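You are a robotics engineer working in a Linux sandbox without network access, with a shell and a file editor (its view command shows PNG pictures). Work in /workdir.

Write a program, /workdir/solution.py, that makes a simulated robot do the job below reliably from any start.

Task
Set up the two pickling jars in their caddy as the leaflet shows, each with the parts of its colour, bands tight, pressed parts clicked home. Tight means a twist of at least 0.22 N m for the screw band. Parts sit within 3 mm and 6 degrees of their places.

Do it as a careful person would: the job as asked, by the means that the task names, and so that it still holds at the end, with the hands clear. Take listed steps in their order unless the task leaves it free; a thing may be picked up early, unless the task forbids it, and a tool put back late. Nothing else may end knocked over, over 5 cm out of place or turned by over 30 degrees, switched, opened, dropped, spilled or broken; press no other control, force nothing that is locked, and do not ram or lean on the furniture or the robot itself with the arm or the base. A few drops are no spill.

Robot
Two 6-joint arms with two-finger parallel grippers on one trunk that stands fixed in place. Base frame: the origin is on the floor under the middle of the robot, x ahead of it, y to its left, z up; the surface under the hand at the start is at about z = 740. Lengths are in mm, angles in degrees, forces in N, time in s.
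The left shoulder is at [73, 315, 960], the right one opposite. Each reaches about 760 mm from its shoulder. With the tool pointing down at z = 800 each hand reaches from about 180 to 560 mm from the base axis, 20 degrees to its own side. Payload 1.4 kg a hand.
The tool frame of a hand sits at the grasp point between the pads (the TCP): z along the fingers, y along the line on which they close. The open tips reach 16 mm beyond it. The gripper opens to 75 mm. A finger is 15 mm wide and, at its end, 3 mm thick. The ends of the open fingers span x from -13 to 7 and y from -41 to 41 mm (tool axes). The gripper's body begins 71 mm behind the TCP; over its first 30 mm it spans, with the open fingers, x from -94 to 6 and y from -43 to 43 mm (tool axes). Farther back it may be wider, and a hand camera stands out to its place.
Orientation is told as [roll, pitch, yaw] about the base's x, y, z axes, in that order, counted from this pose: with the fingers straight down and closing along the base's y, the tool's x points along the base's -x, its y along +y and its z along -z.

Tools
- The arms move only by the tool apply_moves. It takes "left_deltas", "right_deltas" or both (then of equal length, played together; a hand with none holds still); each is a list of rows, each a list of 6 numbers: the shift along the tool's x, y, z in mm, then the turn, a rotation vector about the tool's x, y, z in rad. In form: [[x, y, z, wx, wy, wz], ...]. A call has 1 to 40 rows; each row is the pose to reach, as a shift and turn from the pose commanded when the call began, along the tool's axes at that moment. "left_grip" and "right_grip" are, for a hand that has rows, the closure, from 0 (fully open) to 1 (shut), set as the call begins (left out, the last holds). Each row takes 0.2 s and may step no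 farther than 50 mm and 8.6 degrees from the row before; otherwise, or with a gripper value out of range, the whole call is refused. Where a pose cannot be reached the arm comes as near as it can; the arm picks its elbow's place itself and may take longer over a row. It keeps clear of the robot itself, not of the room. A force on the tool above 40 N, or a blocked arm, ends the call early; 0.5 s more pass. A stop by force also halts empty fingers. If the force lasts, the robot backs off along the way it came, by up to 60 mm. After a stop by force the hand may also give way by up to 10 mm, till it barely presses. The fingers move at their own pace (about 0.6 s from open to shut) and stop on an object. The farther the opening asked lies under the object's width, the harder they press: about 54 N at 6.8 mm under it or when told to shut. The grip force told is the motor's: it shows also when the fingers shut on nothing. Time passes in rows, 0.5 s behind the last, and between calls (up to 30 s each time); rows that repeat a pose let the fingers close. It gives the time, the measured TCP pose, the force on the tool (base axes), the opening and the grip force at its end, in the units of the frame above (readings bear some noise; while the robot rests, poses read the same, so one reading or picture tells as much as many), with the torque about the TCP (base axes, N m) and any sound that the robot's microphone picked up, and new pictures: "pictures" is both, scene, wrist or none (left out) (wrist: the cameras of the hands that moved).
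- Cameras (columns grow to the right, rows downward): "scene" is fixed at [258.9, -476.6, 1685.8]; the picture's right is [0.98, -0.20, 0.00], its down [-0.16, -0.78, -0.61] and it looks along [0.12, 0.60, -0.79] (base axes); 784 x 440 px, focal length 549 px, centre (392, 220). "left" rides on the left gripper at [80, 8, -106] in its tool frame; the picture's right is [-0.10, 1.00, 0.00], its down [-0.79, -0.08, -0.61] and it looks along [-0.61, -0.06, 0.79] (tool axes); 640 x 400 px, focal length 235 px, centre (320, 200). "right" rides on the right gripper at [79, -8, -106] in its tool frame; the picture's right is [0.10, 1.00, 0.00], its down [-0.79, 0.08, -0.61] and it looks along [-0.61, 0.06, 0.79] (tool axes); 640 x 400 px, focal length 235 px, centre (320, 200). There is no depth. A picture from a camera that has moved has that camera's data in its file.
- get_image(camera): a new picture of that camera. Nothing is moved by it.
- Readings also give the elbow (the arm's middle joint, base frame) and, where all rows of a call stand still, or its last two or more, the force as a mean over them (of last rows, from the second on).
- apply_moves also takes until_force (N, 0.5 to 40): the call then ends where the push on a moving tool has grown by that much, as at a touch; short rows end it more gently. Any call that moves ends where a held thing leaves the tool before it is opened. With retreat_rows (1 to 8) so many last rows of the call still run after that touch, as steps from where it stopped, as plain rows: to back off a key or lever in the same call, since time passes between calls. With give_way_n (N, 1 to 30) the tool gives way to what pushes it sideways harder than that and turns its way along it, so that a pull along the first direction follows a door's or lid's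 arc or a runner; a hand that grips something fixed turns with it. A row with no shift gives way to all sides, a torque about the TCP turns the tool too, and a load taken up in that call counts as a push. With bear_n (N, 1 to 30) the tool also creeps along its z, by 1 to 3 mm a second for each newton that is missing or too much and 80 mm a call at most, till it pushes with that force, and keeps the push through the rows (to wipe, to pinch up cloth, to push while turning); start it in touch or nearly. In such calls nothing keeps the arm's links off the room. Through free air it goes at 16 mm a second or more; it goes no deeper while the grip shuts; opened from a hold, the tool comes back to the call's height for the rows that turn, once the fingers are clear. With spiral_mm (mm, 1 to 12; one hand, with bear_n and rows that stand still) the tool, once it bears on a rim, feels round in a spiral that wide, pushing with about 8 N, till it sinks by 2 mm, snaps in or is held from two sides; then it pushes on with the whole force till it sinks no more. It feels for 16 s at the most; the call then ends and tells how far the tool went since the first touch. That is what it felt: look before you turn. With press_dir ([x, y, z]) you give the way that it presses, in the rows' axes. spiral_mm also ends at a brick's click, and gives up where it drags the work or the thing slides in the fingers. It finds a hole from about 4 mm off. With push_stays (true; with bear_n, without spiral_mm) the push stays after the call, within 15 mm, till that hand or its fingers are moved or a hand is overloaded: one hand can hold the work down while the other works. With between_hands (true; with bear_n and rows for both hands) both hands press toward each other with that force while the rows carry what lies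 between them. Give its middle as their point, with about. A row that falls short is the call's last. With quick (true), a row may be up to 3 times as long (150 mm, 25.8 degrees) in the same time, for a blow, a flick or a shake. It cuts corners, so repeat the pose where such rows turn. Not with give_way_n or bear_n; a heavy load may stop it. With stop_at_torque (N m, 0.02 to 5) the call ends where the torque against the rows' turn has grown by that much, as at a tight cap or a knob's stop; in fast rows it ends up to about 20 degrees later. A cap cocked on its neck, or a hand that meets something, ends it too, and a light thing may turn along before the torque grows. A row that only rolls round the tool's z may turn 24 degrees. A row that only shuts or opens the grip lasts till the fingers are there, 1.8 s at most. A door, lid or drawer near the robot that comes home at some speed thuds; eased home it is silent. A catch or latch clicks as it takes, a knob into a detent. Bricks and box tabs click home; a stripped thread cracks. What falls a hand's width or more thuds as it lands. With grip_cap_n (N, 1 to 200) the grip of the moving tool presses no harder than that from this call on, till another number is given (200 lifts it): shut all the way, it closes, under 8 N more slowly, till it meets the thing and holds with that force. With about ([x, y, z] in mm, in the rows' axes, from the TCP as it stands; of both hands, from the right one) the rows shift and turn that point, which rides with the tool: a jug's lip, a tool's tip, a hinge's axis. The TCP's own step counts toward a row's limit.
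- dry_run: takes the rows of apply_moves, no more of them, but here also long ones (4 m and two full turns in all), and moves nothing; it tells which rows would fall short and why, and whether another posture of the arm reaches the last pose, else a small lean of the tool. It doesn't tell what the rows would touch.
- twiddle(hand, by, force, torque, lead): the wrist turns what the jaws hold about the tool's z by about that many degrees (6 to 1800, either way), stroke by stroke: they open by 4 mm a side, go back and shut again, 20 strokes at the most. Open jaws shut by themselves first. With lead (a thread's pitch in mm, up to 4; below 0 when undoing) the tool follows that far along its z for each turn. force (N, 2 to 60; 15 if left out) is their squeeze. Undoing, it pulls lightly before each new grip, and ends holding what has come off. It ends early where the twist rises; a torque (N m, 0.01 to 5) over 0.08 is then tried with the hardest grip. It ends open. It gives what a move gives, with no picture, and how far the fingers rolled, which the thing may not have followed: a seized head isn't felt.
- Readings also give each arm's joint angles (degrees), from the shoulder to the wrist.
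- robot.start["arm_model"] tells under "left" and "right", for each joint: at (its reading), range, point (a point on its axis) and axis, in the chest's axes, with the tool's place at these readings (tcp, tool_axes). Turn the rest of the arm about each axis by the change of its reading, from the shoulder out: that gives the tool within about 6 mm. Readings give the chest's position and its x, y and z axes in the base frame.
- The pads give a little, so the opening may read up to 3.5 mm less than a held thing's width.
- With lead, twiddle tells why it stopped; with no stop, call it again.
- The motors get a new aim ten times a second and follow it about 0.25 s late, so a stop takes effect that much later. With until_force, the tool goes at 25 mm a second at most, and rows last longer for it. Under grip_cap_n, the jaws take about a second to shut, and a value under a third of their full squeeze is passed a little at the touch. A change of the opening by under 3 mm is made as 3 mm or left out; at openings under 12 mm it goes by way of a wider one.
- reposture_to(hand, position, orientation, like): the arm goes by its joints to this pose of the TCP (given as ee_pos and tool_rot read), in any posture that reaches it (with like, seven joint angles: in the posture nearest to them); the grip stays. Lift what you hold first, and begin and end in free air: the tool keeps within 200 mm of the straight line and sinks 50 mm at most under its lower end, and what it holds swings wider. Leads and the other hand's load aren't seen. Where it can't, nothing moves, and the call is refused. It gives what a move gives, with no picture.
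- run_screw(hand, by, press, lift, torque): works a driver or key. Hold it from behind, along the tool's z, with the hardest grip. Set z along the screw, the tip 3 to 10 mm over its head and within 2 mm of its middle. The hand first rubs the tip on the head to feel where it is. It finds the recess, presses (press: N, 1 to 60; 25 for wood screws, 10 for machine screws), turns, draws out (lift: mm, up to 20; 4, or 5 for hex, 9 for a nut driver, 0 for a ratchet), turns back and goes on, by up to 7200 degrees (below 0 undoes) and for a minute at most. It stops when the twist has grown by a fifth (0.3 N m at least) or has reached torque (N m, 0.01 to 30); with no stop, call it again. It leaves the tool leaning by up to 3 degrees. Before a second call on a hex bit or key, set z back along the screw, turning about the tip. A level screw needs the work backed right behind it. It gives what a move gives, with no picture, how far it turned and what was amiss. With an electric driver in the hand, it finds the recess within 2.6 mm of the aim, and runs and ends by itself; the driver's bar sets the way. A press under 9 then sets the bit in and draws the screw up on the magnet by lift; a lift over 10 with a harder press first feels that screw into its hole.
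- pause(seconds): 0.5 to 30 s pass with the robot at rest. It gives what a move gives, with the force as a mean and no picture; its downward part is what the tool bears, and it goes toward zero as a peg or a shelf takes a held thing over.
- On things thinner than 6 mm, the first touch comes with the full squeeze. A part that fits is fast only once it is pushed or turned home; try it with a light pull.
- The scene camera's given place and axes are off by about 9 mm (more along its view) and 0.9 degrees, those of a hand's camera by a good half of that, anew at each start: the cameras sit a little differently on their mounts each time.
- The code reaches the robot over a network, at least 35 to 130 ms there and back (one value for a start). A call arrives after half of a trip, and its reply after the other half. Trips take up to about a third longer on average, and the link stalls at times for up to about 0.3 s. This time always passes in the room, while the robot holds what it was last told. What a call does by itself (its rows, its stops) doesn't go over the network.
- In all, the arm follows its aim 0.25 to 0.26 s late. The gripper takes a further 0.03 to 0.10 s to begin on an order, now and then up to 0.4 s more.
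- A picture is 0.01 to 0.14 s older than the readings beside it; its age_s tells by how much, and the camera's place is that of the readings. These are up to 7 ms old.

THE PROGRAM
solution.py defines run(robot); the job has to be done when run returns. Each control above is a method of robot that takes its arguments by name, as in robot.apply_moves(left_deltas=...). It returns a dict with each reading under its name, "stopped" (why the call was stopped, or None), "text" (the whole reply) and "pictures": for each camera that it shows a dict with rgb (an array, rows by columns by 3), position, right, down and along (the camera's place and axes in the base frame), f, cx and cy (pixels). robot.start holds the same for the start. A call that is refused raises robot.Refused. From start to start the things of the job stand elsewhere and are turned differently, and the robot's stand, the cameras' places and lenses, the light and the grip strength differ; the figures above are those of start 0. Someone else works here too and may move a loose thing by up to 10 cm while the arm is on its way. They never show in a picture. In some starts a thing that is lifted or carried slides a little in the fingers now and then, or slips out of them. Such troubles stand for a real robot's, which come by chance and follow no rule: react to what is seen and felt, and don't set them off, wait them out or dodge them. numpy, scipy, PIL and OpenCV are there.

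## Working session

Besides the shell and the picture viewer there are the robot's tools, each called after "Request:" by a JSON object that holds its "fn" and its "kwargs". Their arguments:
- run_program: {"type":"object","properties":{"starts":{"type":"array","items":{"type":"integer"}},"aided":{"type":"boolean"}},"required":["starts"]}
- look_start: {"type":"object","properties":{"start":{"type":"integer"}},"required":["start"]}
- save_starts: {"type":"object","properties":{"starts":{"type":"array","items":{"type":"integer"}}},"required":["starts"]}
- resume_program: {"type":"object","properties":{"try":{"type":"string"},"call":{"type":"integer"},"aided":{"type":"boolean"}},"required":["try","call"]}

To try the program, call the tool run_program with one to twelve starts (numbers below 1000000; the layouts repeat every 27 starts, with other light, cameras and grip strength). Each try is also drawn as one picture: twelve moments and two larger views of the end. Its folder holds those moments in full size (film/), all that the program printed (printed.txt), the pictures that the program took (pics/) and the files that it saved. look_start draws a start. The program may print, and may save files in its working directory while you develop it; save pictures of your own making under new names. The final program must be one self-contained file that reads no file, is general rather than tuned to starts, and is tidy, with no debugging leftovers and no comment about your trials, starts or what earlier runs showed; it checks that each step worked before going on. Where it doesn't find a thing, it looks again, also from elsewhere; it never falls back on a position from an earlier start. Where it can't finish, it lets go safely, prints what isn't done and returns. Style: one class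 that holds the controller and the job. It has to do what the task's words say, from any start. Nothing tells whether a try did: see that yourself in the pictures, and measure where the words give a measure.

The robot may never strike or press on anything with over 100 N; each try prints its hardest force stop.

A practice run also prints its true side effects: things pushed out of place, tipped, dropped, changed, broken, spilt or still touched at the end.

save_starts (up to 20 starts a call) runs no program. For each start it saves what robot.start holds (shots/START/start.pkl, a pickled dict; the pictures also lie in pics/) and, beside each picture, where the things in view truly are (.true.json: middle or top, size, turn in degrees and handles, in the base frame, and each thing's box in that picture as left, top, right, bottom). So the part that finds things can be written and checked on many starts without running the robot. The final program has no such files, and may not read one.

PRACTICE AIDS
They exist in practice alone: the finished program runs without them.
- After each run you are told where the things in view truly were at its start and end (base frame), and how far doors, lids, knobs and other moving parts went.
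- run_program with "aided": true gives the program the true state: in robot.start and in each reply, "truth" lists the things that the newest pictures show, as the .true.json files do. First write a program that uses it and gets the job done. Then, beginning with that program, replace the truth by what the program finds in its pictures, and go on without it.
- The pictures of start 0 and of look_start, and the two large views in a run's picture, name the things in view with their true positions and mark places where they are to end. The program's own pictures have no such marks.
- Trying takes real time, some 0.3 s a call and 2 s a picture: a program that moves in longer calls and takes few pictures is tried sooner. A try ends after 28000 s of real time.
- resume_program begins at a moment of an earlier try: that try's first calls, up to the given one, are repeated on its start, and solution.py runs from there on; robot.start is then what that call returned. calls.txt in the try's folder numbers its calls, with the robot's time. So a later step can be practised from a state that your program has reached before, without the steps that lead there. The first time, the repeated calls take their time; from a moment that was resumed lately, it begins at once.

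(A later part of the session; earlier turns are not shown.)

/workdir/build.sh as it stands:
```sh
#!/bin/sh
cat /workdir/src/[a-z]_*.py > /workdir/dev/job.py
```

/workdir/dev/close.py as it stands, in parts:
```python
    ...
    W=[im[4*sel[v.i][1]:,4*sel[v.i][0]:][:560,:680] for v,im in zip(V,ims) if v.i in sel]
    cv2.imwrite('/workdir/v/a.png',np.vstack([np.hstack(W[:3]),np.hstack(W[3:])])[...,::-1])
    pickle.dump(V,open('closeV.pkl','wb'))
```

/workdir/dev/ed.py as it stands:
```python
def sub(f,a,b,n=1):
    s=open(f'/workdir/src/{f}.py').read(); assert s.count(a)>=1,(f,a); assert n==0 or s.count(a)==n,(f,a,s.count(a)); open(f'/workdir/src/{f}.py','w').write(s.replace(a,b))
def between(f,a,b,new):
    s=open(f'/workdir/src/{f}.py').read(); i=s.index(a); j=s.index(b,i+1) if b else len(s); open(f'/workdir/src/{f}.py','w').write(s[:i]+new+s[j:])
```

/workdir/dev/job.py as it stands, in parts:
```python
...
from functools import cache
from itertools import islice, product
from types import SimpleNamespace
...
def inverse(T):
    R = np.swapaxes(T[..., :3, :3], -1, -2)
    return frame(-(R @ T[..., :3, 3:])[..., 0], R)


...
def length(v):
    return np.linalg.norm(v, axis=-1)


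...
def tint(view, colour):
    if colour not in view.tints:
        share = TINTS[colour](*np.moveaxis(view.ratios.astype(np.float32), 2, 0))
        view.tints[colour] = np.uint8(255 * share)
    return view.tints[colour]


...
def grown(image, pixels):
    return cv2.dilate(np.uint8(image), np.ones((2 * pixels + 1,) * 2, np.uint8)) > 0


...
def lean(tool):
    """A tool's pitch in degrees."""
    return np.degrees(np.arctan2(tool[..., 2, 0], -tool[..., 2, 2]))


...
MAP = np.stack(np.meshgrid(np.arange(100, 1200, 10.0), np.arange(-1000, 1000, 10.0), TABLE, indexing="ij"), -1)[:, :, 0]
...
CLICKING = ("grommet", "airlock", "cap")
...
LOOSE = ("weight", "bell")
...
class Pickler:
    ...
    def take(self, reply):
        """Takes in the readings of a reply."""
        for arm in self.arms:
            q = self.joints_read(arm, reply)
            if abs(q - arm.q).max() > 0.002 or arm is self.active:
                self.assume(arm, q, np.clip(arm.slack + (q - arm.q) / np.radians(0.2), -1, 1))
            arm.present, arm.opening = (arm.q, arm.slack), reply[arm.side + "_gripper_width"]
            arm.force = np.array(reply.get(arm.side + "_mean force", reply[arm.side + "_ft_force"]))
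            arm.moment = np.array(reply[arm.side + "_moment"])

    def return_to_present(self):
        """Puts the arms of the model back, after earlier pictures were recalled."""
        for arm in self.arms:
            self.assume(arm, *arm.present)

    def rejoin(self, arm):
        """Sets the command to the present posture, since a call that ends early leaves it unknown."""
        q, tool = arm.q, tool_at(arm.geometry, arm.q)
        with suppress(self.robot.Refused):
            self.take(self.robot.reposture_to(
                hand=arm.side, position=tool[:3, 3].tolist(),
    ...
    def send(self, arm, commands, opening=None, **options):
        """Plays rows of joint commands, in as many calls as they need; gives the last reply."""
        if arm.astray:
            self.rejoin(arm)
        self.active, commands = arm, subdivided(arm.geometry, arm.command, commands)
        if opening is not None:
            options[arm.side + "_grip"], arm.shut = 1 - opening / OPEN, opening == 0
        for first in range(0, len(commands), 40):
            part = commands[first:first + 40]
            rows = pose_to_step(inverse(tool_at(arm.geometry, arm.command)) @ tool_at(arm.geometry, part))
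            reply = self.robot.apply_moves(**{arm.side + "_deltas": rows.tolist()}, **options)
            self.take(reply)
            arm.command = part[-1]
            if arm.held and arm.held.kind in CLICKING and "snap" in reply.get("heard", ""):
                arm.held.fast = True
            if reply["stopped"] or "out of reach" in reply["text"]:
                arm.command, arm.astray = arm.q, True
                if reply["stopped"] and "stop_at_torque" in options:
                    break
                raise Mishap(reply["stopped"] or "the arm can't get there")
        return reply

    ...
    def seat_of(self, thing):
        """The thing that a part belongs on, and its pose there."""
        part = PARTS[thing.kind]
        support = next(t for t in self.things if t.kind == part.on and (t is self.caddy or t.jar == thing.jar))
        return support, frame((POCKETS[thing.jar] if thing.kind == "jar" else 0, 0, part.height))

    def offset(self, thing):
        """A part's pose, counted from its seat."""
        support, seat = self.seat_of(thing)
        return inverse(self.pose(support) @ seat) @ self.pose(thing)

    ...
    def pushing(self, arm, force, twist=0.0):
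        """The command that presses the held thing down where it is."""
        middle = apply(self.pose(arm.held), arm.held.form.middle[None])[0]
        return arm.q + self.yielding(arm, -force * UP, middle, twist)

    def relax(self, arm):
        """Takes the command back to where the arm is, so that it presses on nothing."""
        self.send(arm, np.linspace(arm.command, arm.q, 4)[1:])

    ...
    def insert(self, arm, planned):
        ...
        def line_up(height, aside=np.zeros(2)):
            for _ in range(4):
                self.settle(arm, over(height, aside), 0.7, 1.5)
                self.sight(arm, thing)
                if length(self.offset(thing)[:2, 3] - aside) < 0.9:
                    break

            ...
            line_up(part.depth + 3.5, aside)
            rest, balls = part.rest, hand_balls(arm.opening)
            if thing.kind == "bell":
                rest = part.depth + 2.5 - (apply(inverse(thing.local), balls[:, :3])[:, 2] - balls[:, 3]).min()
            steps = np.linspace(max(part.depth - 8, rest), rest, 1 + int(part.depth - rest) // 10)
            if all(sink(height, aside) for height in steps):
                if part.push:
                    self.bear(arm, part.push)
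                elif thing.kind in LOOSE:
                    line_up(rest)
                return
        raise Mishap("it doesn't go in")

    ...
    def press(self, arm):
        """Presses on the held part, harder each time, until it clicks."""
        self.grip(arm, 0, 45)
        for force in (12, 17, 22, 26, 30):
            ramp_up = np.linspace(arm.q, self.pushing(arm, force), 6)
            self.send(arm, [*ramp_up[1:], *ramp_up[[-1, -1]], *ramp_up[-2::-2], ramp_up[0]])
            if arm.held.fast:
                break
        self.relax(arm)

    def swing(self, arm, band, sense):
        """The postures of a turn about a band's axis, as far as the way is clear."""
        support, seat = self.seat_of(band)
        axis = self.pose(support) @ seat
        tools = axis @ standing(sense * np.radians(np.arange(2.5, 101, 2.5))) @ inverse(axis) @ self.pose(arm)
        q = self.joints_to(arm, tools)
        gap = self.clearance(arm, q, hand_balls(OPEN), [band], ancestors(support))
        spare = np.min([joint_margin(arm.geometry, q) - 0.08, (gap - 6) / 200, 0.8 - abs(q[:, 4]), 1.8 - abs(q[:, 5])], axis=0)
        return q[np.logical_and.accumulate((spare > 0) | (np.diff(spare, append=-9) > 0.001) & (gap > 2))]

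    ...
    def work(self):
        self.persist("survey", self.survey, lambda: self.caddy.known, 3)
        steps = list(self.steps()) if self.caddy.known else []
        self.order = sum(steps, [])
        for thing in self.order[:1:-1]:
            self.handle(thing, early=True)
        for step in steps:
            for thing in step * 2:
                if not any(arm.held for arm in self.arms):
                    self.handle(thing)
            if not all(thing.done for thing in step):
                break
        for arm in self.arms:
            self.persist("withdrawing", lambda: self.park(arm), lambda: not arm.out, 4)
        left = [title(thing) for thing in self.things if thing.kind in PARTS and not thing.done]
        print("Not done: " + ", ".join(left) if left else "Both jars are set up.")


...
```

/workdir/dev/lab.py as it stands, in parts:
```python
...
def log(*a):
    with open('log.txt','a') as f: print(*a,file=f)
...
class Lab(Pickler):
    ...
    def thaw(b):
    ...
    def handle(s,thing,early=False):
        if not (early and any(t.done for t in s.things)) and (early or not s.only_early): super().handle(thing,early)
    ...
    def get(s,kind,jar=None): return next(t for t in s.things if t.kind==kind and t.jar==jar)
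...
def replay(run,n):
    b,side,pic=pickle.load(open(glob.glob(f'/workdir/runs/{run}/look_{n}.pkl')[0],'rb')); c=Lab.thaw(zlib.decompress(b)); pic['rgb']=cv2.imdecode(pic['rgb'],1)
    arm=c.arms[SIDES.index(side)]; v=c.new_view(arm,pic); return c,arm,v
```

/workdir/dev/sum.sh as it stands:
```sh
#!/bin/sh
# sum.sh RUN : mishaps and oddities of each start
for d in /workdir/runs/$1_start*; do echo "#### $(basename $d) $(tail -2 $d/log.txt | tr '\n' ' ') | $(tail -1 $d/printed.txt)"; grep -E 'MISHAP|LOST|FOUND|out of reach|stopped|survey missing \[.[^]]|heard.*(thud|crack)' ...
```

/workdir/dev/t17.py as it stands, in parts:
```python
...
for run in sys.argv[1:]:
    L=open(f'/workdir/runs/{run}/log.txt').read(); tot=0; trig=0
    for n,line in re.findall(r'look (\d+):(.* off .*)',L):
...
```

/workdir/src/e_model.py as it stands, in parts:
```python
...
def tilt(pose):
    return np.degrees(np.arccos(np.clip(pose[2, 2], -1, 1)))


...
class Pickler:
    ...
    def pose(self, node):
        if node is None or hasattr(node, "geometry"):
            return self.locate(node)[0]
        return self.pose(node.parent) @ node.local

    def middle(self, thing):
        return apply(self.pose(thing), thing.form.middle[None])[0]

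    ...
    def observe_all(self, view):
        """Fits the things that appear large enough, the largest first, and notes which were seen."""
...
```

```bash
cd /workdir/dev; ./sum.sh 035 200 12; head -12 ../runs/035_start66/log.txt | cut -c1-900; ls ../runs/035_start66 | head -30 | tr '\n' ' '
```

```text
#### 035_start65 == end at call 846 t 1386.4 real 28834 cpu 130.281448687  | Both jars are set up.
survey missing []
   [317] stopped in row 25 (right hand): the torque grew by the amount asked
   [331] stopped in row 2 (right hand): the torque grew by the amount asked
   [414] stopped in row 36 (right hand): the torque grew by the amount asked
#### 035_start66 == end at call 193 t 405.4 real 27553 cpu 52.322241962  | Not done: orange weight, purple lid, orange lid, orange band, purple band, purple grommet, orange grommet, purple airlock, orange airlock, orange bell, purple bell, purple cap, orange cap, tamper
survey missing ['o.airlock']
MISHAP [47] o.cap: it is out of reach ['g', 'drag']
MISHAP [47] o.bell: it is out of reach ['g', 'drag']
MISHAP [47] o.band: it is out of reach ['g', 'drag']
MISHAP [47] o.lid: it is out of reach ['g', 'drag']
MISHAP [47] o.weight: it is out of reach ['g', 'drag']
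MISHAP [192] o.weight: it is out of reach ['g', 'drag']
MISHAP [192] o.weight: it is out of reach ['g', 'drag']
#### 035_start67 == end at call 928 t 1418.8 real 28838 cpu 100.989262139  | Both jars are set up.
survey missing []
   [335] stopped in row 36 (right hand): the torque grew by the amount asked
   [349] stopped in row 2 (right hand): the torque grew by the amount asked
   [453] stopped in row 32 (right hand): the torque grew by the amount asked
   [467] stopped in row 2 (right hand): the torque grew by the amount asked
   [481] stopped in row 2 (right hand): the torque grew by the amount asked
#### 035_start68 == end at call 783 t 1191.8 real 28491 cpu 77.114194367  | Both jars are set up.
survey missing []
   [367] stopped in row 27 (left hand): the torque grew by the amount asked
   [451] stopped in row 25 (left hand): the torque grew by the amount asked
#### 035_start70 == end at call 740 t 1282.8 real 28612 cpu 103.543318089  | Both jars are set up.
survey missing []
   [287] stopped in row 24 (right hand): the torque grew by the amount asked
   [369] stopped in row 25 (right hand): the torque grew by the amount asked
   [378] stopped in row 2 (right hand): the torque grew by the amount asked
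#### 035_start71 == end at call 818 t 1363.2 real 28712 cpu 153.039361253  | Both jars are set up.
survey missing []
   [306] stopped in row 25 (left hand): the torque grew by the amount asked
   [405] stopped in row 29 (right hand): the torque grew by the amount asked
MISHAP [565] o.airlock: things stand otherwise than planned ['pick']
  inspect [300. 420. 740.]
   look 30:
  inspect [600. 420. 740.]
   look 32:
  inspect [300. 200. 740.]
   look 34: o.band(180,0.88,0.86)
  inspect [600. 200. 740.]
   look 37:
  inspect [300. -20. 740.]
   look 40: p.grommet(62,1.00,0.79)
  inspect [600. -20. 740.]
   look 43:
calls.txt film film.png log.txt look_10.pkl look_100.pkl look_106.pkl look_109.pkl look_115.pkl look_117.pkl look_121.pkl look_13.pkl look_132.pkl look_135.pkl look_137.pkl look_142.pkl look_144.pkl look_15.pkl look_150.pkl look_153.pkl look_162.pkl look_167.pkl look_169.pkl look_17.pkl look_176.pkl look_179.pkl look_182.pkl look_188.pkl look_19.pkl look_192.pkl 
```

View /workdir/runs/035_start66/film.png

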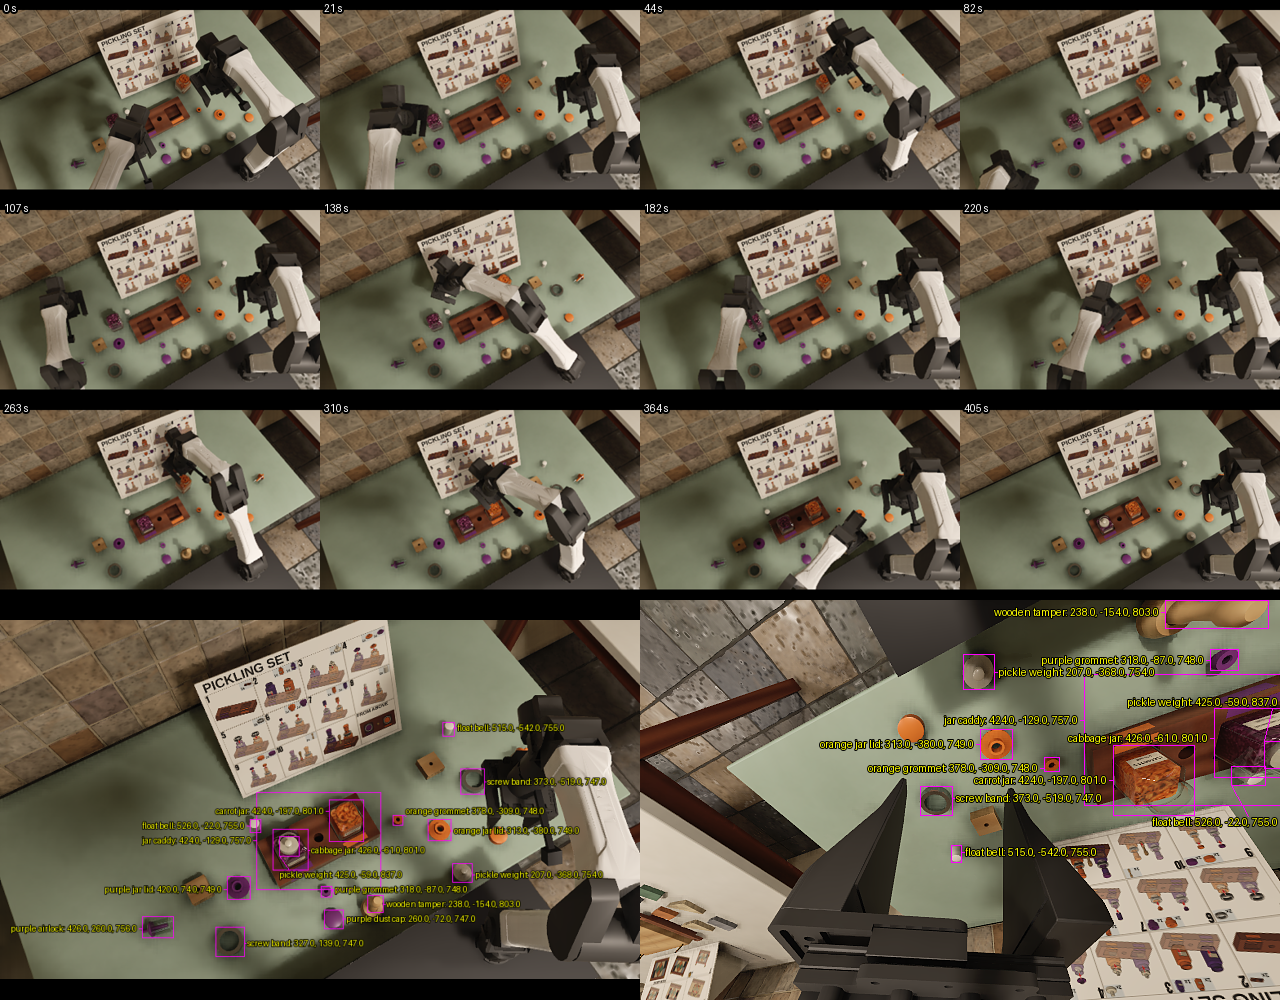

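```bash
cd /workdir/dev; grep -E 'survey|inspect' ../runs/035_start66/log.txt | cut -c1-900; grep -h 'survey missing' ../runs/03[15]_*/log.txt | sed -E 's/.*table (\[[^]]*\]).*/\1/'; python - <<'EOF'
from lab import *
c=Lab.thaw(open('/workdir/runs/035_start66/state_47.pkl','rb').read())
print(c.table_edges.round(2))
ims=[]
for n in sorted(int(f.split('_')[-1][:-4]) for f in glob.glob('/workdir/runs/035_start66/look_*.pkl'))[:12]:
    c2,arm,v=replay('035_start66',n); ims.append(np.hstack([cv2.resize(v.rgb,(320,200)),cv2.resize(np.dstack([tint(v,'table')]*3),(320,200))]))
cv2.imwrite('/workdir/v/a.png',np.vstack([np.hstack(ims[i:i+2]) for i in range(0,12,2)])[...,::-1])
cv2.imwrite('/workdir/v/b.png',cv2.resize(np.uint8(c.table[::-1,::-1])*255,None,fx=3,fy=3))
EOF
```

```text
  inspect [300. 420. 740.]
  inspect [600. 420. 740.]
  inspect [300. 200. 740.]
  inspect [600. 200. 740.]
  inspect [300. -20. 740.]
  inspect [600. -20. 740.]
  inspect [ 300. -240.  740.]
  inspect [ 600. -240.  740.]
survey missing ['o.airlock'] table [ 523.13 -176.6   286.28  896.32] p.jar[507.  58.] o.jar[ 527. -299.] p.weight[ 218. -368.] o.weight[ 222. -239.] p.lid[423.  81.] o.lid[ 325. -379.] p.band[ 388. -517.] o.band[327. 144.] p.grommet[323. -84.] o.grommet[ 389. -306.] p.airlock[431. 297.] o.airlock[0. 0.] p.bell[ 532. -539.] o.bell[532. -12.] p.cap[264. -70.] o.cap[ 249. -489.] .caddy[ 431. -124.] .tamper[ 243. -152.] .holder[ 244. -153.] .block[456. 159.] .block[ 470. -447.] [array([ 0., -4., -4.,  4.]), array([ 0.,  0., -4., -4.])]
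  inspect [ 527. -299.  789.]
  inspect [ 527. -299.  789.]
  inspect [ 527. -301.  789.]
[ 870. -220.  480.  930.]
[ 479.86 -301.09  876.28 1034.71]
[-210.  880.  930.  480.]
[-223.    824.28  939.21  528.52]
[ 827.84 -176.65  529.22  890.06]
[ 520. -270.  830.  990.]
[ 620. -330.  730. 1060.]
[-310.  880. 1040.  470.]
[ 570. -260.  780.  980.]
[ 523.13 -176.6   286.28  896.32]
[-262.15  717.82  985.73  632.7 ]
[ 920. -260.  420.  970.]
[-230.  830.  940.  520.]
[-213.43  772.36  934.77  580.65]
[[  -0.03    1.    523.13]
 [  -1.     -0.03 -176.6 ]
 [   0.03   -1.    286.28]
 [   1.      0.03  896.32]]
```

View /workdir/v/a.png

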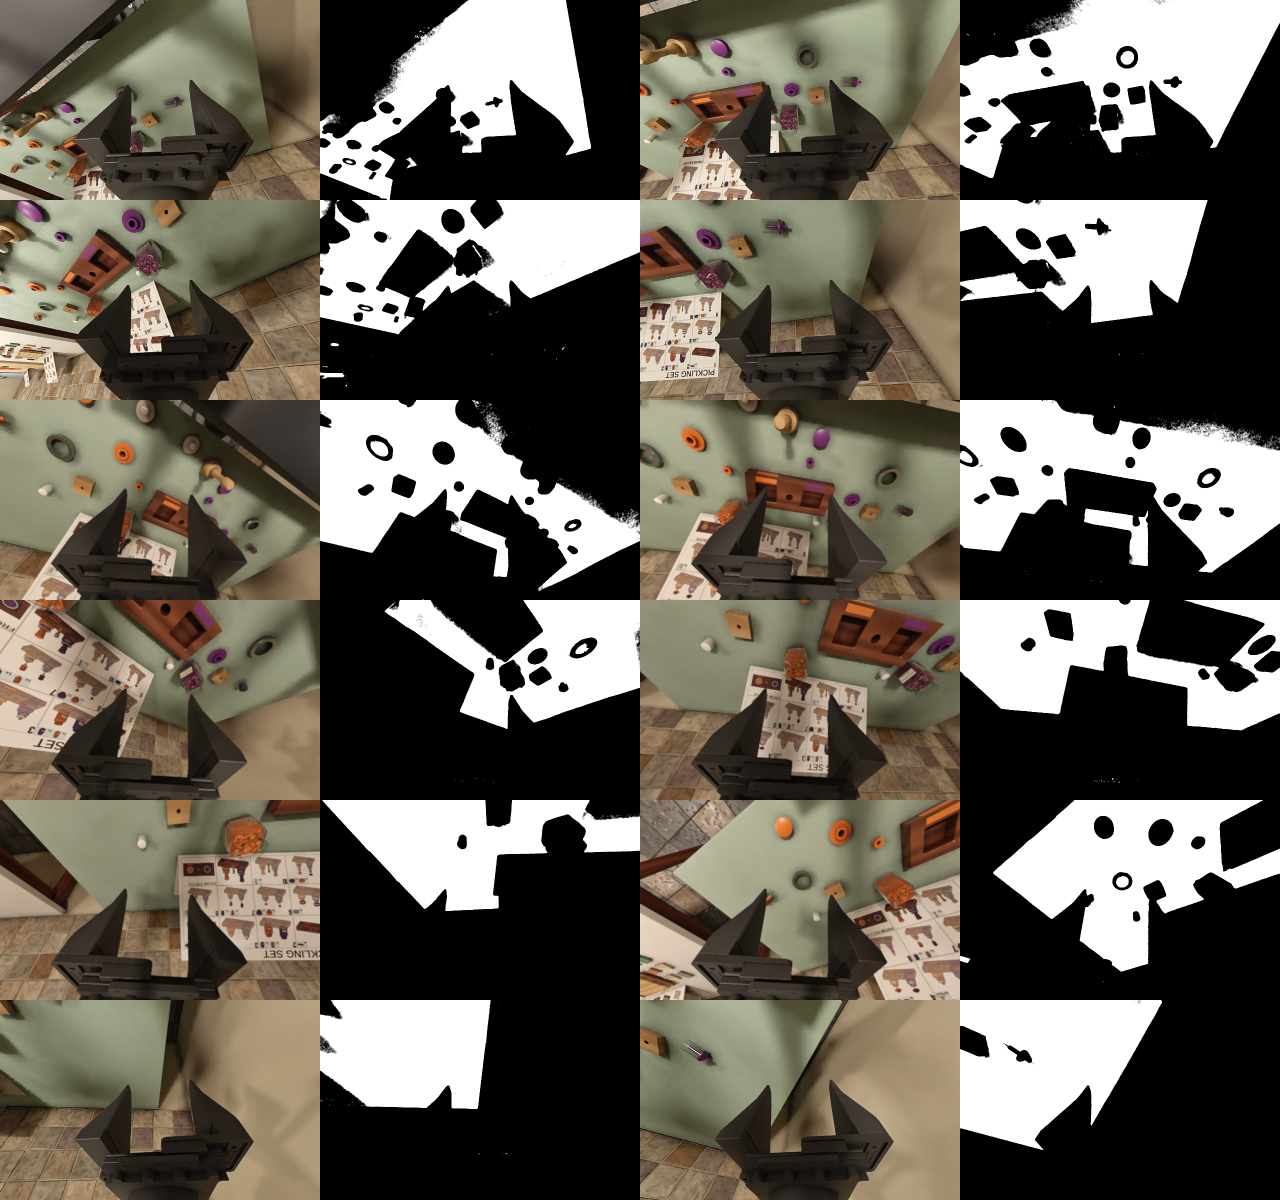

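View /workdir/v/b.png

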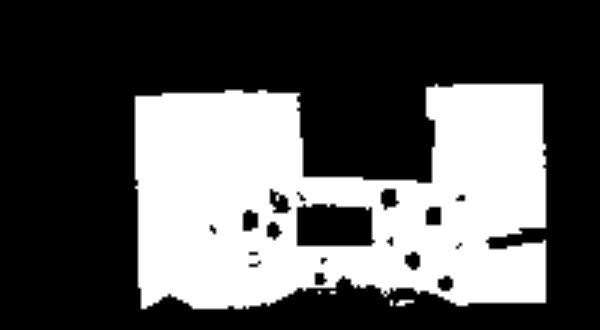

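```bash
cd /workdir/dev; python - <<'EOF'
from ed import *
between('e_model','        _, labels, boxes, _ = cv2.connectedComponentsWithStats(solid_part)','            box = cv2.boxPoints','''        _, labels, boxes, _ = cv2.connectedComponentsWithStats(np.uint8(grown(solid_part, 7)))
        if len(boxes) > 1:
            cells = np.float32(MAP[solid_part * labels == 1 + boxes[1:, 4].argmax()][:, :2])
''')
EOF
cd ..; ./build.sh; cd dev; grep -E '^ DONE|snap|press|tight' ../runs/035_start67/log.txt | cut -c1-150; for s in 65 68 70 71; do grep -E '^ DONE .\.(bell|weight)' ../runs/035_start$s/log.txt | tr '\n' ' '; echo; done
python - <<'EOF'
import re,numpy as np,glob
for d in sorted(glob.glob('/workdir/runs/035_*')):
    L=open(d+'/log.txt').read()
    m=np.array([[float(x) for x in s.split()] for s in re.findall(r'glide \d+ miss \[([^]]*)\]',L)])
    st=[(int(b)-int(a)) for a,b in re.findall(r'settle \[(\d+)-(\d+)\] 0.7',L)]
    print(d[-2:],len(m),'mean',m.mean(0).round(2),'sd',m.std(0).round(2),'settle',np.bincount(st),'bears',len(re.findall('  bear',L)))
EOF
```

```text
 DONE p.jar [-0.1 -0.5  0.3] tilt 1.2 [ 4. -4. -4.  0.]
 DONE o.jar [ 0.7 -1.5  1.5] tilt 0.6 [ 4.  -2.5 -4.  -4. ]
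 DONE p.weight [0.5 0.2 0.4] tilt 0.2 
 DONE o.weight [ 0.  -0.6  0.9] tilt 0.4 
 DONE p.lid [-0.2  1.  -0.5] tilt 0.3 
 DONE o.lid [-0.8  0.2  0.3] tilt 0.3 
  tight [335-347] off [ 0.5 -1.4 -2.4] tilt 2.1 F [ 0.4 -0.6 -0.4] Mz 0.13 w 56.1 False
  tight [349-355] off [ 0.3 -1.9 -2.5] tilt 2.0 F [-2.5 -2.9 -0.2] Mz 0.01 w 55.9 True
  tighten [272-355] off [ 0.3 -1.9 -2.5] tilt 2.0 F [-2.5 -2.9 -0.2] Mz 0.01 w 55.9
 DONE p.band [-0.2 -0.2  0.4] tilt 0.6 
  tight [453-465] off [0.6 1.7 0.3] tilt 0.2 F [-1.1  0.9  1. ] Mz 0.07 w 56.9 False
  tight [467-479] off [1.  1.7 0.4] tilt 0.5 F [-0.8  0.4 -0.6] Mz -0.01 w 57.0 False
  tight [481-486] off [0.3 1.1 0.8] tilt 0.7 F [0.3 0.3 0.8] Mz 0.03 w 57.0 True
  tighten [393-486] off [0.3 1.1 0.8] tilt 0.7 F [0.3 0.3 0.8] Mz 0.03 w 57.0
 DONE o.band [-0.2 -0.6  0.3] tilt 0.4 
   [525] heard: snap
  press [521-526] off [-0.4  1.1 -0.5] tilt 1.1 F [-0.4  0.8 -0.3] Mz 0.04 w 20.6
 DONE p.grommet [ 0.1  0.2 -0.8] tilt 0.1 
  press [554-562] off [1.2 0.  1.6] tilt 0.4 F [-1.1  0.2  0. ] Mz -0.03 w 21.0
   [582] heard: snap
  press [579-583] off [ 0.3 -0.8 -2.3] tilt 0.5 F [-0.2 -0.6 -0.4] Mz 0.01 w 20.8
 DONE o.grommet [ 0.  -0.4 -0.3] tilt 0.3 
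   [677] heard: snap
  press [672-678] off [-2.1  0.9 -0.7] tilt 0.5 F [1.1 0.6 1.7] Mz 0.03 w 31.3
 DONE p.airlock [-0.8 -0.4  1.1] tilt 0.4 
   [728] heard: snap
  press [723-729] off [-0.8 -0.4  0.9] tilt 1.2 F [1.2 0.6 0.8] Mz -0.03 w 31.9
 DONE o.airlock [-0.8 -0.   1. ] tilt 0.8 
 DONE p.bell [ 0.2  0.6 -0.2] tilt 0.9 
 DONE o.bell [-1.3  0.5 -0.2] tilt 0.2 
   [855] heard: snap, pop
  press [851-856] off [0.3 1.  2.4] tilt 0.8 F [ 0.1  0.8 -1.5] Mz 0.01 w 37.9
 DONE p.cap [0.3 0.  1.1] tilt 0.4 
   [893] heard: snap
  press [889-894] off [-0.1  0.2  0.5] tilt 0.6 F [ 0.7 -0.2  3. ] Mz 0.0 w 37.6
 DONE o.cap [ 0.1 -0.1  0.3] tilt 0.3 
 DONE .tamper [ 0.7 -1.5  1. ] tilt 0.4 
 DONE o.weight [ 0.7 -0.6  1.8] tilt 0.4   DONE p.weight [-0.1 -0.   1.6] tilt 0.5   DONE o.bell [-0.  -1.2  0.5] tilt 0.3   DONE p.bell [-0.4  0.3 -0.4] tilt 0.2  
 DONE o.weight [ 0.3 -0.6  0.7] tilt 0.1   DONE p.weight [-0.7 -1.   0.4] tilt 0.2   DONE o.bell [ 0.5  1.  -1. ] tilt 0.3   DONE p.bell [-0.1 -0.4  0.1] tilt 0.2  
 DONE o.weight [-0.8 -0.7  0.9] tilt 0.1   DONE p.weight [ 0.4 -1.1  1.1] tilt 0.1   DONE o.bell [-1.   0.9  0.5] tilt 0.2   DONE p.bell [-1.6  0.4  0.7] tilt 0.2  
 DONE p.weight [-0.7  0.5  0.3] tilt 0.3   DONE o.weight [ 0.7 -0.2  1.1] tilt 0.3   DONE p.bell [-0.4 -0.2 -0.4] tilt 0.4   DONE o.bell [-0.2 -0.8  0.1] tilt 0.2  
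65 327 mean [-0.31  0.06 -0.54] sd [0.93 0.7  2.44] settle [ 0  8  8  3 18] bears 16
66 65 mean [ 0.15 -0.08  0.17] sd [0.64 0.53 2.1 ] settle [0 3 3 3 2] bears 5
67 380 mean [-0.36  0.04 -0.68] sd [1.02 0.79 2.38] settle [ 2  9  4  6 24] bears 18
68 306 mean [-0.35  0.03 -0.4 ] sd [0.87 0.61 2.42] settle [ 3  5  7  8 12] bears 23
70 253 mean [-0.37 -0.01 -0.19] sd [0.88 0.56 1.92] settle [ 3 10  4  2  7] bears 17
71 316 mean [-0.28 -0.05 -0.24] sd [1.04 0.73 2.28] settle [ 1 11  3  6 18] bears 23
```

```bash
cd /workdir/dev; awk '/== p.cap/,/DONE p.cap/' ../runs/035_start67/log.txt | cut -c1-190 | tail -42; grep -h 'heard' ../runs/0[23]*/log.txt | sed -E 's/.*heard: ([^|]*).*/\1/' | sort | uniq -c; grep 'heard.*pop' ../runs/0[23]*/log.txt | cut -c1-150; sed -n '851,858p' ../runs/035_start67/calls.txt | cut -c1-200
```

```text
== p.cap at call 826 t 1259.5 real 28666
 plan p.cap left cost 4.3 [404. 305. 759.] yaw -0 lean -35 -> seat [517. -19. 929.] yaw -24 lean -35 (0.1s)
   look 830: p.cap(104,0.93,0.76)
  settle [830-830] 3 10  F [0.8 1.8 0.5] Mz -0.03 w 55.2
    glide 831 miss [-1.77  0.19 -0.45] 0.7 F [ 0.1 -0.1  1.6]
   look 832: p.cap(116,0.78,0.78)
    glide 833 miss [-4.14  0.34 -1.58] 0.9 F [0.  0.6 1.1]
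    glide 834 miss [-2.73  0.79 -1.08] 0.6 F [-0.5  0.9  1. ]
    glide 835 miss [-0.57 -0.06 -0.38] 0.1 F [-0.1 -0.4 -0.6]
  settle [832-835] 1.0 0.9 6  F [-0.1 -0.4 -0.6] Mz 0.0 w 55.2
  close_on [832-837]  F [-0.5  0.1  0.1] Mz -0.02 w 38.1
    glide 838 miss [ 0.58 -0.14 -2.13] 0.7 F [-0.2 -0.4 -1.3]
   look 839: p.cap(122,0.68,0.67)
 plan p.cap left cost 2.7 held -> seat [523. -21. 928.] yaw -39 lean -35 (0.0s)
   look 841: p.airlock(131,0.48,0.84) p.cap(122,0.57,0.67) off [ 5.8  0.1 31.7] tilt 0.4
    glide 842 miss [ 0.12  1.84 -6.49] 1.1 F [ 2.  -1.5  0.4]
    glide 843 miss [ 0.14  1.98 -4.8 ] 0.8 F [ 1.3 -0.4  0. ]
    glide 844 miss [-0.28  1.19 -3.54] 0.6 F [ 3.  -1.6  0.2]
  settle [841-844] 2 4 off [-0.9  1.  16.4] tilt 0.6 F [ 3.  -1.6  0.2] Mz -0.02 w 38.1
    glide 845 miss [-0.32  0.81  1.09] 0.1 F [ 2.2 -1.5  1.1]
    glide 846 miss [ 0.19  0.23 -1.07] 0.1 F [ 1.6 -1.6  0.4]
  settle [844-846] 0.7 1.5 off [ 0.1  0.3 13.4] tilt 0.1 F [ 1.6 -1.6  0.4] Mz -0.05 w 38.1
   look 847: p.lid(33,1.00,0.76) p.grommet(15,1.00,0.98) p.airlock(100,0.47,0.90) p.cap(122,0.55,0.68) off [ 0.8 -0.  13.1] tilt 0.1
    glide 848 miss [ 0.1  -0.47 -1.7 ] 0.0 F [ 0.2  0.8 -0.4]
    glide 849 miss [ 0.18 -0.07  0.34] 0.0 F [ 0.2  0.7 -1.3]
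  bear [849-851] 4 off [0.8 0.2 1.1] tilt 0.3 F [0.3 0.  1.5] Mz 0.0 w 38.1
  insert [839-851] off [0.8 0.2 1.1] tilt 0.3 F [0.3 0.  1.5] Mz 0.0 w 38.1
   [855] heard: snap, pop
  press [851-856] off [0.3 1.  2.4] tilt 0.8 F [ 0.1  0.8 -1.5] Mz 0.01 w 37.9
    glide 859 miss [-0.7   1.55  3.01] 0.2 F [-1.   1.1 -1. ]
   look 860: p.airlock(81,0.46,0.90) p.cap(105,0.87,0.64)
  leave [856-860]  F [-1.   1.1 -1. ] Mz 0.01 w 49.0
== p.cap at call 860 t 1314.3 real 28731
 DONE p.cap [0.3 0.  1.1] tilt 0.4 
      1 pop
    120 snap
      2 snap, pop
      1 snap, snap
      1 thud, thud
../runs/031_start36/log.txt:   [489] heard: snap, pop
../runs/031_start52/log.txt:   [1136] heard: pop
../runs/035_start67/log.txt:   [855] heard: snap, pop
851 1301.9 s apply_moves
852 1302.7 s apply_moves
853 1303.7 s apply_moves
854 1306.4 s apply_moves
855 1309.6 s apply_moves
856 1310.8 s apply_moves
857 1311.8 s apply_moves
858 1312.8 s apply_moves
```

```bash
cd /workdir/dev; grep -B14 -A12 'snap, pop' ../runs/031_start36/log.txt | cut -c1-190; grep -h -B3 -A2 'snap, snap' ../runs/0[23]*/log.txt | cut -c1-160; ls ../runs/031_start36 | grep -v pkl; grep -h '  press' ../runs/03[15]*/log.txt | sed -E 's/.*\[([0-9]+)-([0-9]+)\] off.*/\1 \2/' | awk '{print $2-$1}' | sort -n | uniq -c
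```

```text
== o.grommet at call 452 t 802.8 real 6401
 DONE o.grommet [ 0.5 -0.  -1.5] tilt 0.2 
== p.airlock at call 452 t 802.8 real 6401
 plan p.airlock right cost 10.2 [ 557. -220.  765.] yaw 23 lean -35 -> seat [455. -81. 906.] yaw -219 lean 55 (8.2s)
   look 455: p.jar!(38,0.19,0.24) o.band!(72,1.00,0.21) p.airlock(189,0.47,0.48)
   look 458: o.jar!(15,0.04,0.14) p.airlock!(215,0.17,0.43)
  close_on [458-464]  F [ 0.1 -0.2 -0.1] Mz -0.02 w 32.0
   look 466: p.airlock(204,0.27,0.79)
 plan p.airlock right cost 5.5 held -> seat [454. -81. 907.] yaw -219 lean 56 (0.0s)
   look 469: p.lid(30,1.00,0.51) p.band(81,0.96,0.79) p.grommet(20,0.87,0.57) p.airlock(203,0.31,0.68) off [ 1.  -0.2 31.5] tilt 0.7
   look 475: p.lid(23,1.00,0.47) p.band(71,0.97,0.75) p.airlock(203,0.27,0.64) off [-0.7 -1.3 15.4] tilt 0.8
   look 480: p.lid(22,1.00,0.78) p.band(70,0.95,0.79) p.airlock(203,0.29,0.67) off [-0.6 -0.7 16.7] tilt 0.4
   look 483: p.lid(19,1.00,0.66) p.band(75,0.98,0.81) p.airlock(204,0.29,0.69) off [ 0.2  0.7 18.1] tilt 0.3
  insert [466-484] off [-0.3  0.3  8.6] tilt 0.0 F [-0.3 -0.2  0.2] Mz -0.01 w 32.0
   [489] heard: snap, pop
  press [484-490] off [-0.6  1.8  2.6] tilt 0.6 F [-0.6  0.3 -0.2] Mz 0.01 w 32.0
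   look 494: p.airlock(174,0.28,0.75)
  leave [490-494]  F [0.1 1.  0.3] Mz -0.01 w 43.0
== p.airlock at call 494 t 872.2 real 6471
 DONE p.airlock [ 1.3 -0.3 -1.1] tilt 2.1 
== o.airlock at call 494 t 872.2 real 6471
 plan o.airlock right cost 3.0 [ 335. -426.  764.] yaw -102 lean 35 -> seat [ 439. -221.  905.] yaw 8 lean -55 (0.1s)
   look 498: o.airlock(228,0.58,0.68)
   look 504: o.airlock(260,0.46,0.71) o.cap(95,0.80,0.74)
  close_on [504-507]  F [-0.3  1.   0.6] Mz -0.02 w 31.5
   look 509: o.airlock(262,0.55,0.74)
 plan o.airlock right cost 1.0 held -> seat [ 440. -221.  904.] yaw 8 lean -55 (0.0s)
   look 601: p.lid(27,1.00,0.73) p.airlock(107,0.46,0.72) p.cap(120,0.97,0.73) off [ 0.1 -0.6 13.3] tilt 0.2
  bear [603-605] 4 off [1.  0.2 1.4] tilt 0.2 F [-0.2  0.  -0.6] Mz 0.0 w 38.1
  insert [595-605] off [1.  0.2 1.4] tilt 0.2 F [-0.2  0.  -0.6] Mz 0.0 w 38.1
   [608] heard: snap, snap
  press [605-609] off [ 0.3  0.2 -0.6] tilt 0.1 F [0.4 0.5 1.1] Mz -0.04 w 37.9
   look 613: p.airlock(76,0.46,0.78) p.cap(105,1.00,0.75)
calls.txt
film
film.png
log.txt
pics
printed.txt
solution.py
      6 4
     48 5
     17 6
      1 7
     14 8
```

```bash
cd /workdir/dev; cat > e41.py <<'EOF'
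from ed import *
sub('f_move','''            if arm.held and arm.held.kind in CLICKING and "snap" in reply.get("heard", ""):
                arm.held.fast = True
''','')
sub('f_move','''            arm.moment = np.array(reply[arm.side + "_moment"])
''','''            arm.moment = np.array(reply[arm.side + "_moment"])
        self.listen(reply.get("heard", ""))

    def listen(self, heard):
        """Counts the push fits that hold on the jar next to the hand; one that pops open is taken for the uppermost."""
        tool = self.pose(self.active)[:3, 3]
        jar = min(self.things[:2], key=lambda jar: length(self.middle(jar) - tool))
        fits = [thing for thing in self.things if thing.kind in CLICKING and thing.jar == jar.jar and thing.parent]
        count = sum(thing.fast for thing in fits) + heard.count("snap") - heard.count("pop")
        for index, thing in enumerate(fits):
            thing.fast, thing.done = index < count, thing.done and index < count
''')
between('h_work','        for force in (12, 17, 22, 26, 30):','    def swing(','''        for force in (12, 17, 22, 26, 30):
            shares = np.r_[0.2:1.1:0.2, 1, 1, 0.75, 0.5][:, None]
            self.send(arm, arm.q + shares * (self.pushing(arm, force) - arm.q))
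            for _ in range(2):
                self.relax(arm)
            if arm.held.fast:
                break

''')
sub('i_job','''        for step in steps:
            for thing in step * 2:
                if not any(arm.held for arm in self.arms):
                    self.handle(thing)
            if not all(thing.done for thing in step):
                break
''','''        for due in accumulate(steps):
            for thing in due * 2:
                if not any(arm.held for arm in self.arms):
                    self.handle(thing)
            if not all(thing.done for thing in due):
                break
''')
sub('a_head','from itertools import islice','from itertools import accumulate, islice')
EOF
python e41.py; cd ..; ./build.sh; cat runs/035_start65/printed.txt | head -3 | cut -c1-200; ls runs/035_start65/pics | head -3;  ls runs/035_start65/film; cd dev; cat > t18.py <<'EOF'
from lab import *
import re
# run: true (jar, weight, lid, bell) xy for purple, orange
D={'035_start65':[(498,-31,498,-31,499,-32,498,-31),(499,-167,498,-169,499,-167,498,-168)],
'035_start67':[(522,-24,523,-24,521,-24,521,-23),(502,-161,503,-160,502,-162,500,-162)],
'035_start68':[(499,268,498,269,498,268,498,267),(502,132,501,133,502,132,501,133)],
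'035_start70':[(455,-174,454,-173,455,-174,454,-173),(472,-310,473,-310,472,-310,471,-309)],
'035_start71':[(453,14,452,16,452,14,451,14),(452,-122,452,-124,452,-123,451,-123)]}
exec(open('truths.py').read()) if os.path.exists('truths.py') else None
R={'weight':[],'bell':[]}
for run,rows in D.items():
    L=open(f'/workdir/runs/{run}/log.txt').read()
    for col,r in zip('po',rows):
        r=np.reshape(r,(4,2))
        for kind,d in (('weight',r[1]-r[0]),('bell',r[3]-r[2])):
            n=[n for n in re.findall(r'look (\d+):.* %s\.%s\(.* off '%(col,kind),L)][-1]
            c,arm,v=replay(run,n); c.observe_all(v); h=arm.held; sup,seat=c.seat_of(h); S=c.pose(sup)@seat
            u=(S-c.pose(arm.camera))[:2,3]; u/=length(u); w=np.array([-u[1],u[0]]); e=(c.pose(h)-S)[:2,3]; m=c.middle(h)[:2]-S[:2,3]
            R[kind].append([d@u,d@w,m@u,m@w]); print(run[-2:],col,kind,arm.side,'u',u.round(1),'lean %.0f'%lean(c.pose(arm)),'true',np.round([d@u,d@w],1),'held est',np.round([m@u,m@w],1),'z %.1f tilt %.1f'%(c.offset(h)[2,3],tilt(c.offset(h))))
for k,v in R.items(): print(k,np.mean(v,0).round(2),np.std(v,0).round(2))
EOF
python t18.py
```

```text
Both jars are set up.
000_left.json
000_left.png
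000_right.json
00_0s.png
01_45s.png
02_108s.png
03_157s.png
04_224s.png
05_317s.png
06_440s.png
07_614s.png
08_857s.png
09_1032s.png
10_1205s.png
11_1386s.png
65 p weight right u [0.8 0.6] lean -20 true [0. 0.] held est [0.6 0.2] z 0.3 tilt 0.1
65 p bell left u [ 0.7 -0.7] lean -31 true [-1.4 -0. ] held est [0.1 0.4] z 9.7 tilt 0.2
65 o weight right u [0.9 0.4] lean -20 true [-1.7 -1.5] held est [-0.2 -0.7] z 0.9 tilt 0.0
65 o bell right u [0.9 0.3] lean -37 true [-1.3 -0.6] held est [ 0.1 -0.1] z 14.7 tilt 0.3
67 p weight right u [0.8 0.6] lean -25 true [ 0.8 -0.6] held est [-0.2 -0.2] z 1.6 tilt 0.1
67 p bell right u [0.8 0.6] lean -31 true [0.6 0.8] held est [0.1 0.1] z 10.0 tilt 0.1
67 o weight right u [0.9 0.4] lean -20 true [1.3 0.5] held est [0.1 0.3] z 2.2 tilt 0.3
67 o bell right u [0.9 0.4] lean -26 true [-1.8  0.8] held est [-0.3  0.5] z 13.6 tilt 0.2
68 p weight left u [ 1.  -0.1] lean -25 true [-1.1  0.9] held est [-0.4  0.4] z 2.5 tilt 0.2
68 p bell left u [ 1.  -0.1] lean -25 true [ 0.1 -1. ] held est [ 0.3 -0.2] z 20.1 tilt 0.1
68 o weight left u [ 0.9 -0.5] lean -21 true [-1.4  0.3] held est [ 0.2 -0.4] z 1.6 tilt 0.1
68 o bell left u [ 0.9 -0.3] lean -20 true [-1.3  0.6] held est [-0.2  0.9] z 14.8 tilt 0.0
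70 p weight right u [0.9 0.4] lean -20 true [-0.5  1.3] held est [-0.1 -0. ] z 2.7 tilt 0.0
70 p bell left u [ 0.6 -0.8] lean -50 true [-1.4 -0.3] held est [-0.7  0.1] z 16.5 tilt 0.2
70 o weight right u [1.  0.2] lean -20 true [ 1.  -0.2] held est [-0.4  0.6] z 0.4 tilt 0.2
70 o bell right u [1.  0.1] lean -20 true [-0.9  1.1] held est [0.  0.9] z 13.2 tilt 0.1
71 p weight right u [0.7 0.8] lean -20 true [0.9 2.1] held est [ 0.7 -0.1] z 0.6 tilt 0.0
71 p bell left u [ 0.8 -0.6] lean -26 true [-0.8 -0.6] held est [-0.3 -0.3] z 12.0 tilt 0.3
71 o weight right u [0.8 0.6] lean -20 true [-1.1 -1.6] held est [-0.2 -0. ] z 1.4 tilt 0.1
71 o bell right u [0.8 0.5] lean -25 true [-0.8  0.5] held est [-0.3  0.1] z 12.6 tilt 0.2
weight [-0.18  0.12  0.01  0.02] [1.05 1.12 0.36 0.36]
bell [-0.89  0.14 -0.1   0.22] [0.71 0.69 0.28 0.41]
```

```bash
cd /workdir/dev; awk '/== p.weight/,/DONE p.weight/' ../runs/035_start66/log.txt | cut -c1-170 | tail -28; cat zoom.py | head -30
```

```text
    glide 170 miss [ 0.23 -1.43  1.82] 0.3 F [ 0.1 -0.9  0.8]
    glide 171 miss [ 0.24 -1.31  1.62] 0.4 F [ 0.3 -0.2  0. ]
    glide 172 miss [-0.08 -0.64 -0.19] 0.2 F [-0.1 -1.6  0. ]
  settle [169-172] 1.0 0.9 6  F [-0.1 -1.6  0. ] Mz -0.03 w 30.0
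  close_on [169-174]  F [ 0.7 -1.4  2.8] Mz 0.02 w 13.5
    glide 175 miss [-0.05  1.   -5.  ] 0.6 F [-0.7  1.1 -1.1]
   look 176: p.weight(104,0.49,0.68) .tamper(214,0.66,0.60)
 plan p.weight left cost 0.3 held -> seat [427. -53. 856.] yaw -45 lean -26 (0.0s)
    glide 177 miss [-0.2  -1.13  3.75] 0.4 F [-1.3  3.9 -0.1]
   look 179: p.weight(136,0.79,0.70) off [ 0.7 -2.7 42.5] tilt 0.6
    glide 180 miss [ 0.28 -0.24 -0.02] 0.2 F [ 1.1 -0.6  0.3]
  settle [179-180] 2 4 off [ 0.3  0.2 38. ] tilt 0.2 F [ 1.1 -0.6  0.3] Mz 0.0 w 13.1
    glide 181 miss [0.49 0.09 0.28] 0.2 F [ 0.9 -0.6 -0.6]
  settle [180-181] 0.7 1.5 off [ 0.   0.5 32.8] tilt 0.2 F [ 0.9 -0.6 -0.6] Mz -0.01 w 13.1
   look 182: p.jar(175,0.81,0.81) p.weight(136,0.79,0.73) off [ 0.4  0.1 32.6] tilt 0.2
    glide 183 miss [1.03 0.1  2.46] 0.4 F [ 0.  -0.8 -0.3]
    glide 184 miss [0.35 0.62 1.05] 0.2 F [-0.1  0.9  0.9]
    glide 185 miss [ 0.89 -0.19  2.37] 0.4 F [-0.4 -0.2 -0.2]
    glide 186 miss [-0.64  1.03 -1.72] 0.3 F [-1.   0.3  0.5]
    glide 187 miss [-0.04  0.32 -0.99] 0.2 F [-0.2  1.1  0.3]
  settle [185-187] 0.7 1.5 off [-0.4 -0.1  0.5] tilt 0.2 F [-0.2  1.1  0.3] Mz -0.03 w 13.1
   look 188: p.jar(198,0.65,0.81) p.weight(138,0.50,0.78) off [-0.6 -0.4  0.4] tilt 0.4
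  insert [176-188] off [-0.6 -0.4  0.4] tilt 0.4 F [-0.2  1.1  0.3] Mz -0.03 w 13.1
    glide 191 miss [-0.31  0.52 -6.35] 0.5 F [-0.8  0.3 -0.3]
   look 192: p.jar(193,0.58,0.78) p.weight(135,0.84,0.81)
  leave [188-192]  F [-0.8  0.3 -0.3] Mz 0.01 w 24.1
== p.weight at call 192 t 393.6 real 27543
 DONE p.weight [-1.   0.   0.4] tilt 0.1 
# zoom.py NAME size RUN:N ... : raw and overlaid close-ups round a thing
from lab import *
ims=[];raw=[]; nm=sys.argv[1]; half=float(sys.argv[2]); W=int(os.environ.get('W',380))
for a in sys.argv[3:]:
    if ':' in a: run,n=a.split(':')
    else: n=a
    c,arm,v=replay(run,n)
    if not os.environ.get('PRE'): c.observe_all(v)
    t=next(t for t in c.things if name(t)==nm); cam=c.recall(v); P=apply(inverse(cam),c.middle(t)[None]); uv=project(v,P)[0]; r=half*v.f/P[0,2]; k=W/2/r
    M=np.array([[-k,0,W/2+k*uv[0]],[0,-k,W/2+k*uv[1]]]); im=cv2.warpAffine((255*(v.rgb/255.)**.75).astype(np.uint8),M,(W,W),flags=cv2.INTER_CUBIC); ov=im.copy()
    for o in c.things:
        if o.known:
            A=inverse(cam)@c.pose(o); X,_=edges(v,o.form,A); X=X[c.visible(v,o,X,A)]
            for p in project(v,apply(A,X))@M[:,:2].T+M[:,2]: cv2.circle(ov,tuple(np.rint(p).astype(int).tolist()),1,((0,255,0) if o.seen is not False else (255,0,0)) if o is t else (0,200,255),-1)
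    cv2.putText(im,f'{run[-2:]}:{n}',(5,20),0,.6,(255,255,0),2); raw.append(im); ims.append(ov)
n=max(1,min(len(ims),1920//W)); rows=[]
for i in range(0,len(ims),n):
    pad=[ims[0]*0]*(n-len(ims[i:i+n])); rows+=raw[i:i+n]+pad+([] if os.environ.get('RAW') else ims[i:i+n]+pad)
sheet(rows,n)
```

```bash
cd /workdir/dev; W=400 python zoom.py p.weight 45 035_start66:182 188 192
```

```text
(no output)
```

View /workdir/v/a.png

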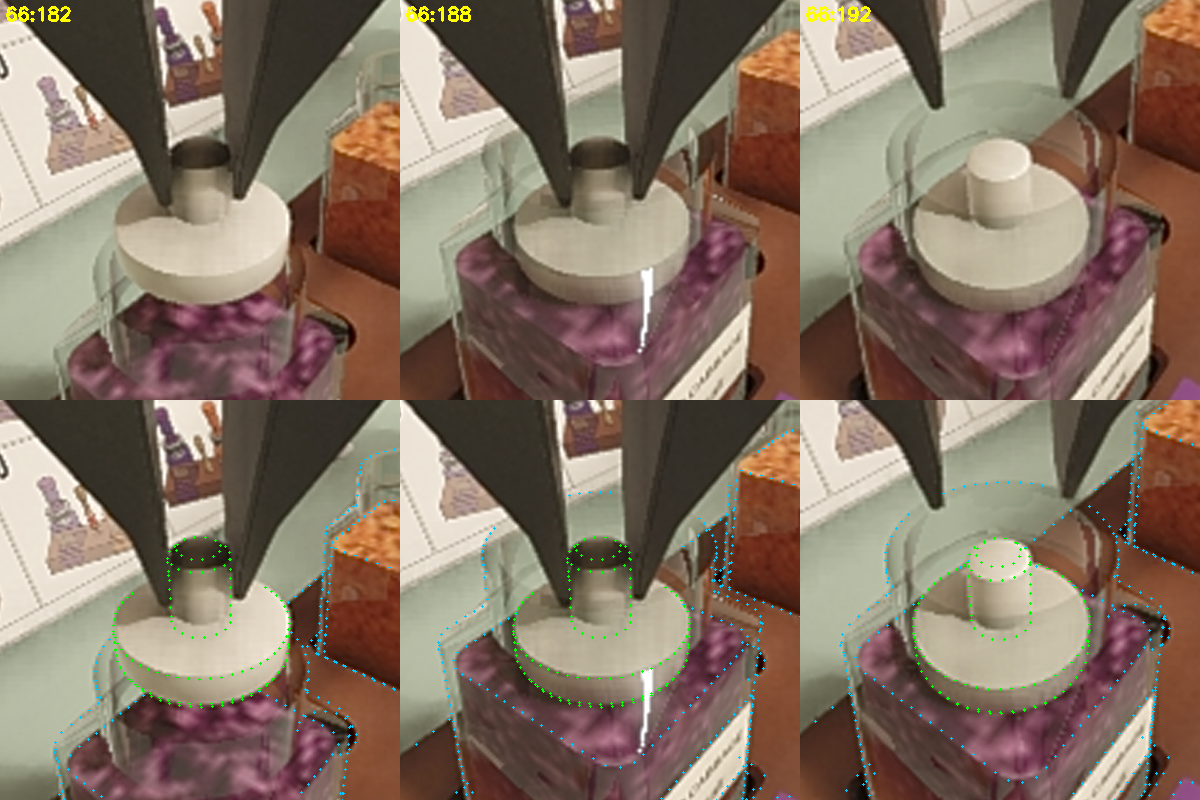

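```bash
cd /workdir/dev; python - <<'EOF'
from ed import *
sub('h_work','''                elif thing.kind in LOOSE:
                    line_up(rest)
''','''                elif thing.kind in LOOSE:
                    eye = (inverse(self.pose(support)) @ self.pose(arm.camera))[:2, 3]
                    line_up(rest, -0.8 * (thing.kind == "bell") * eye / length(eye))
''')
EOF
cd ..; ./build.sh
```

```text
(no output)
```

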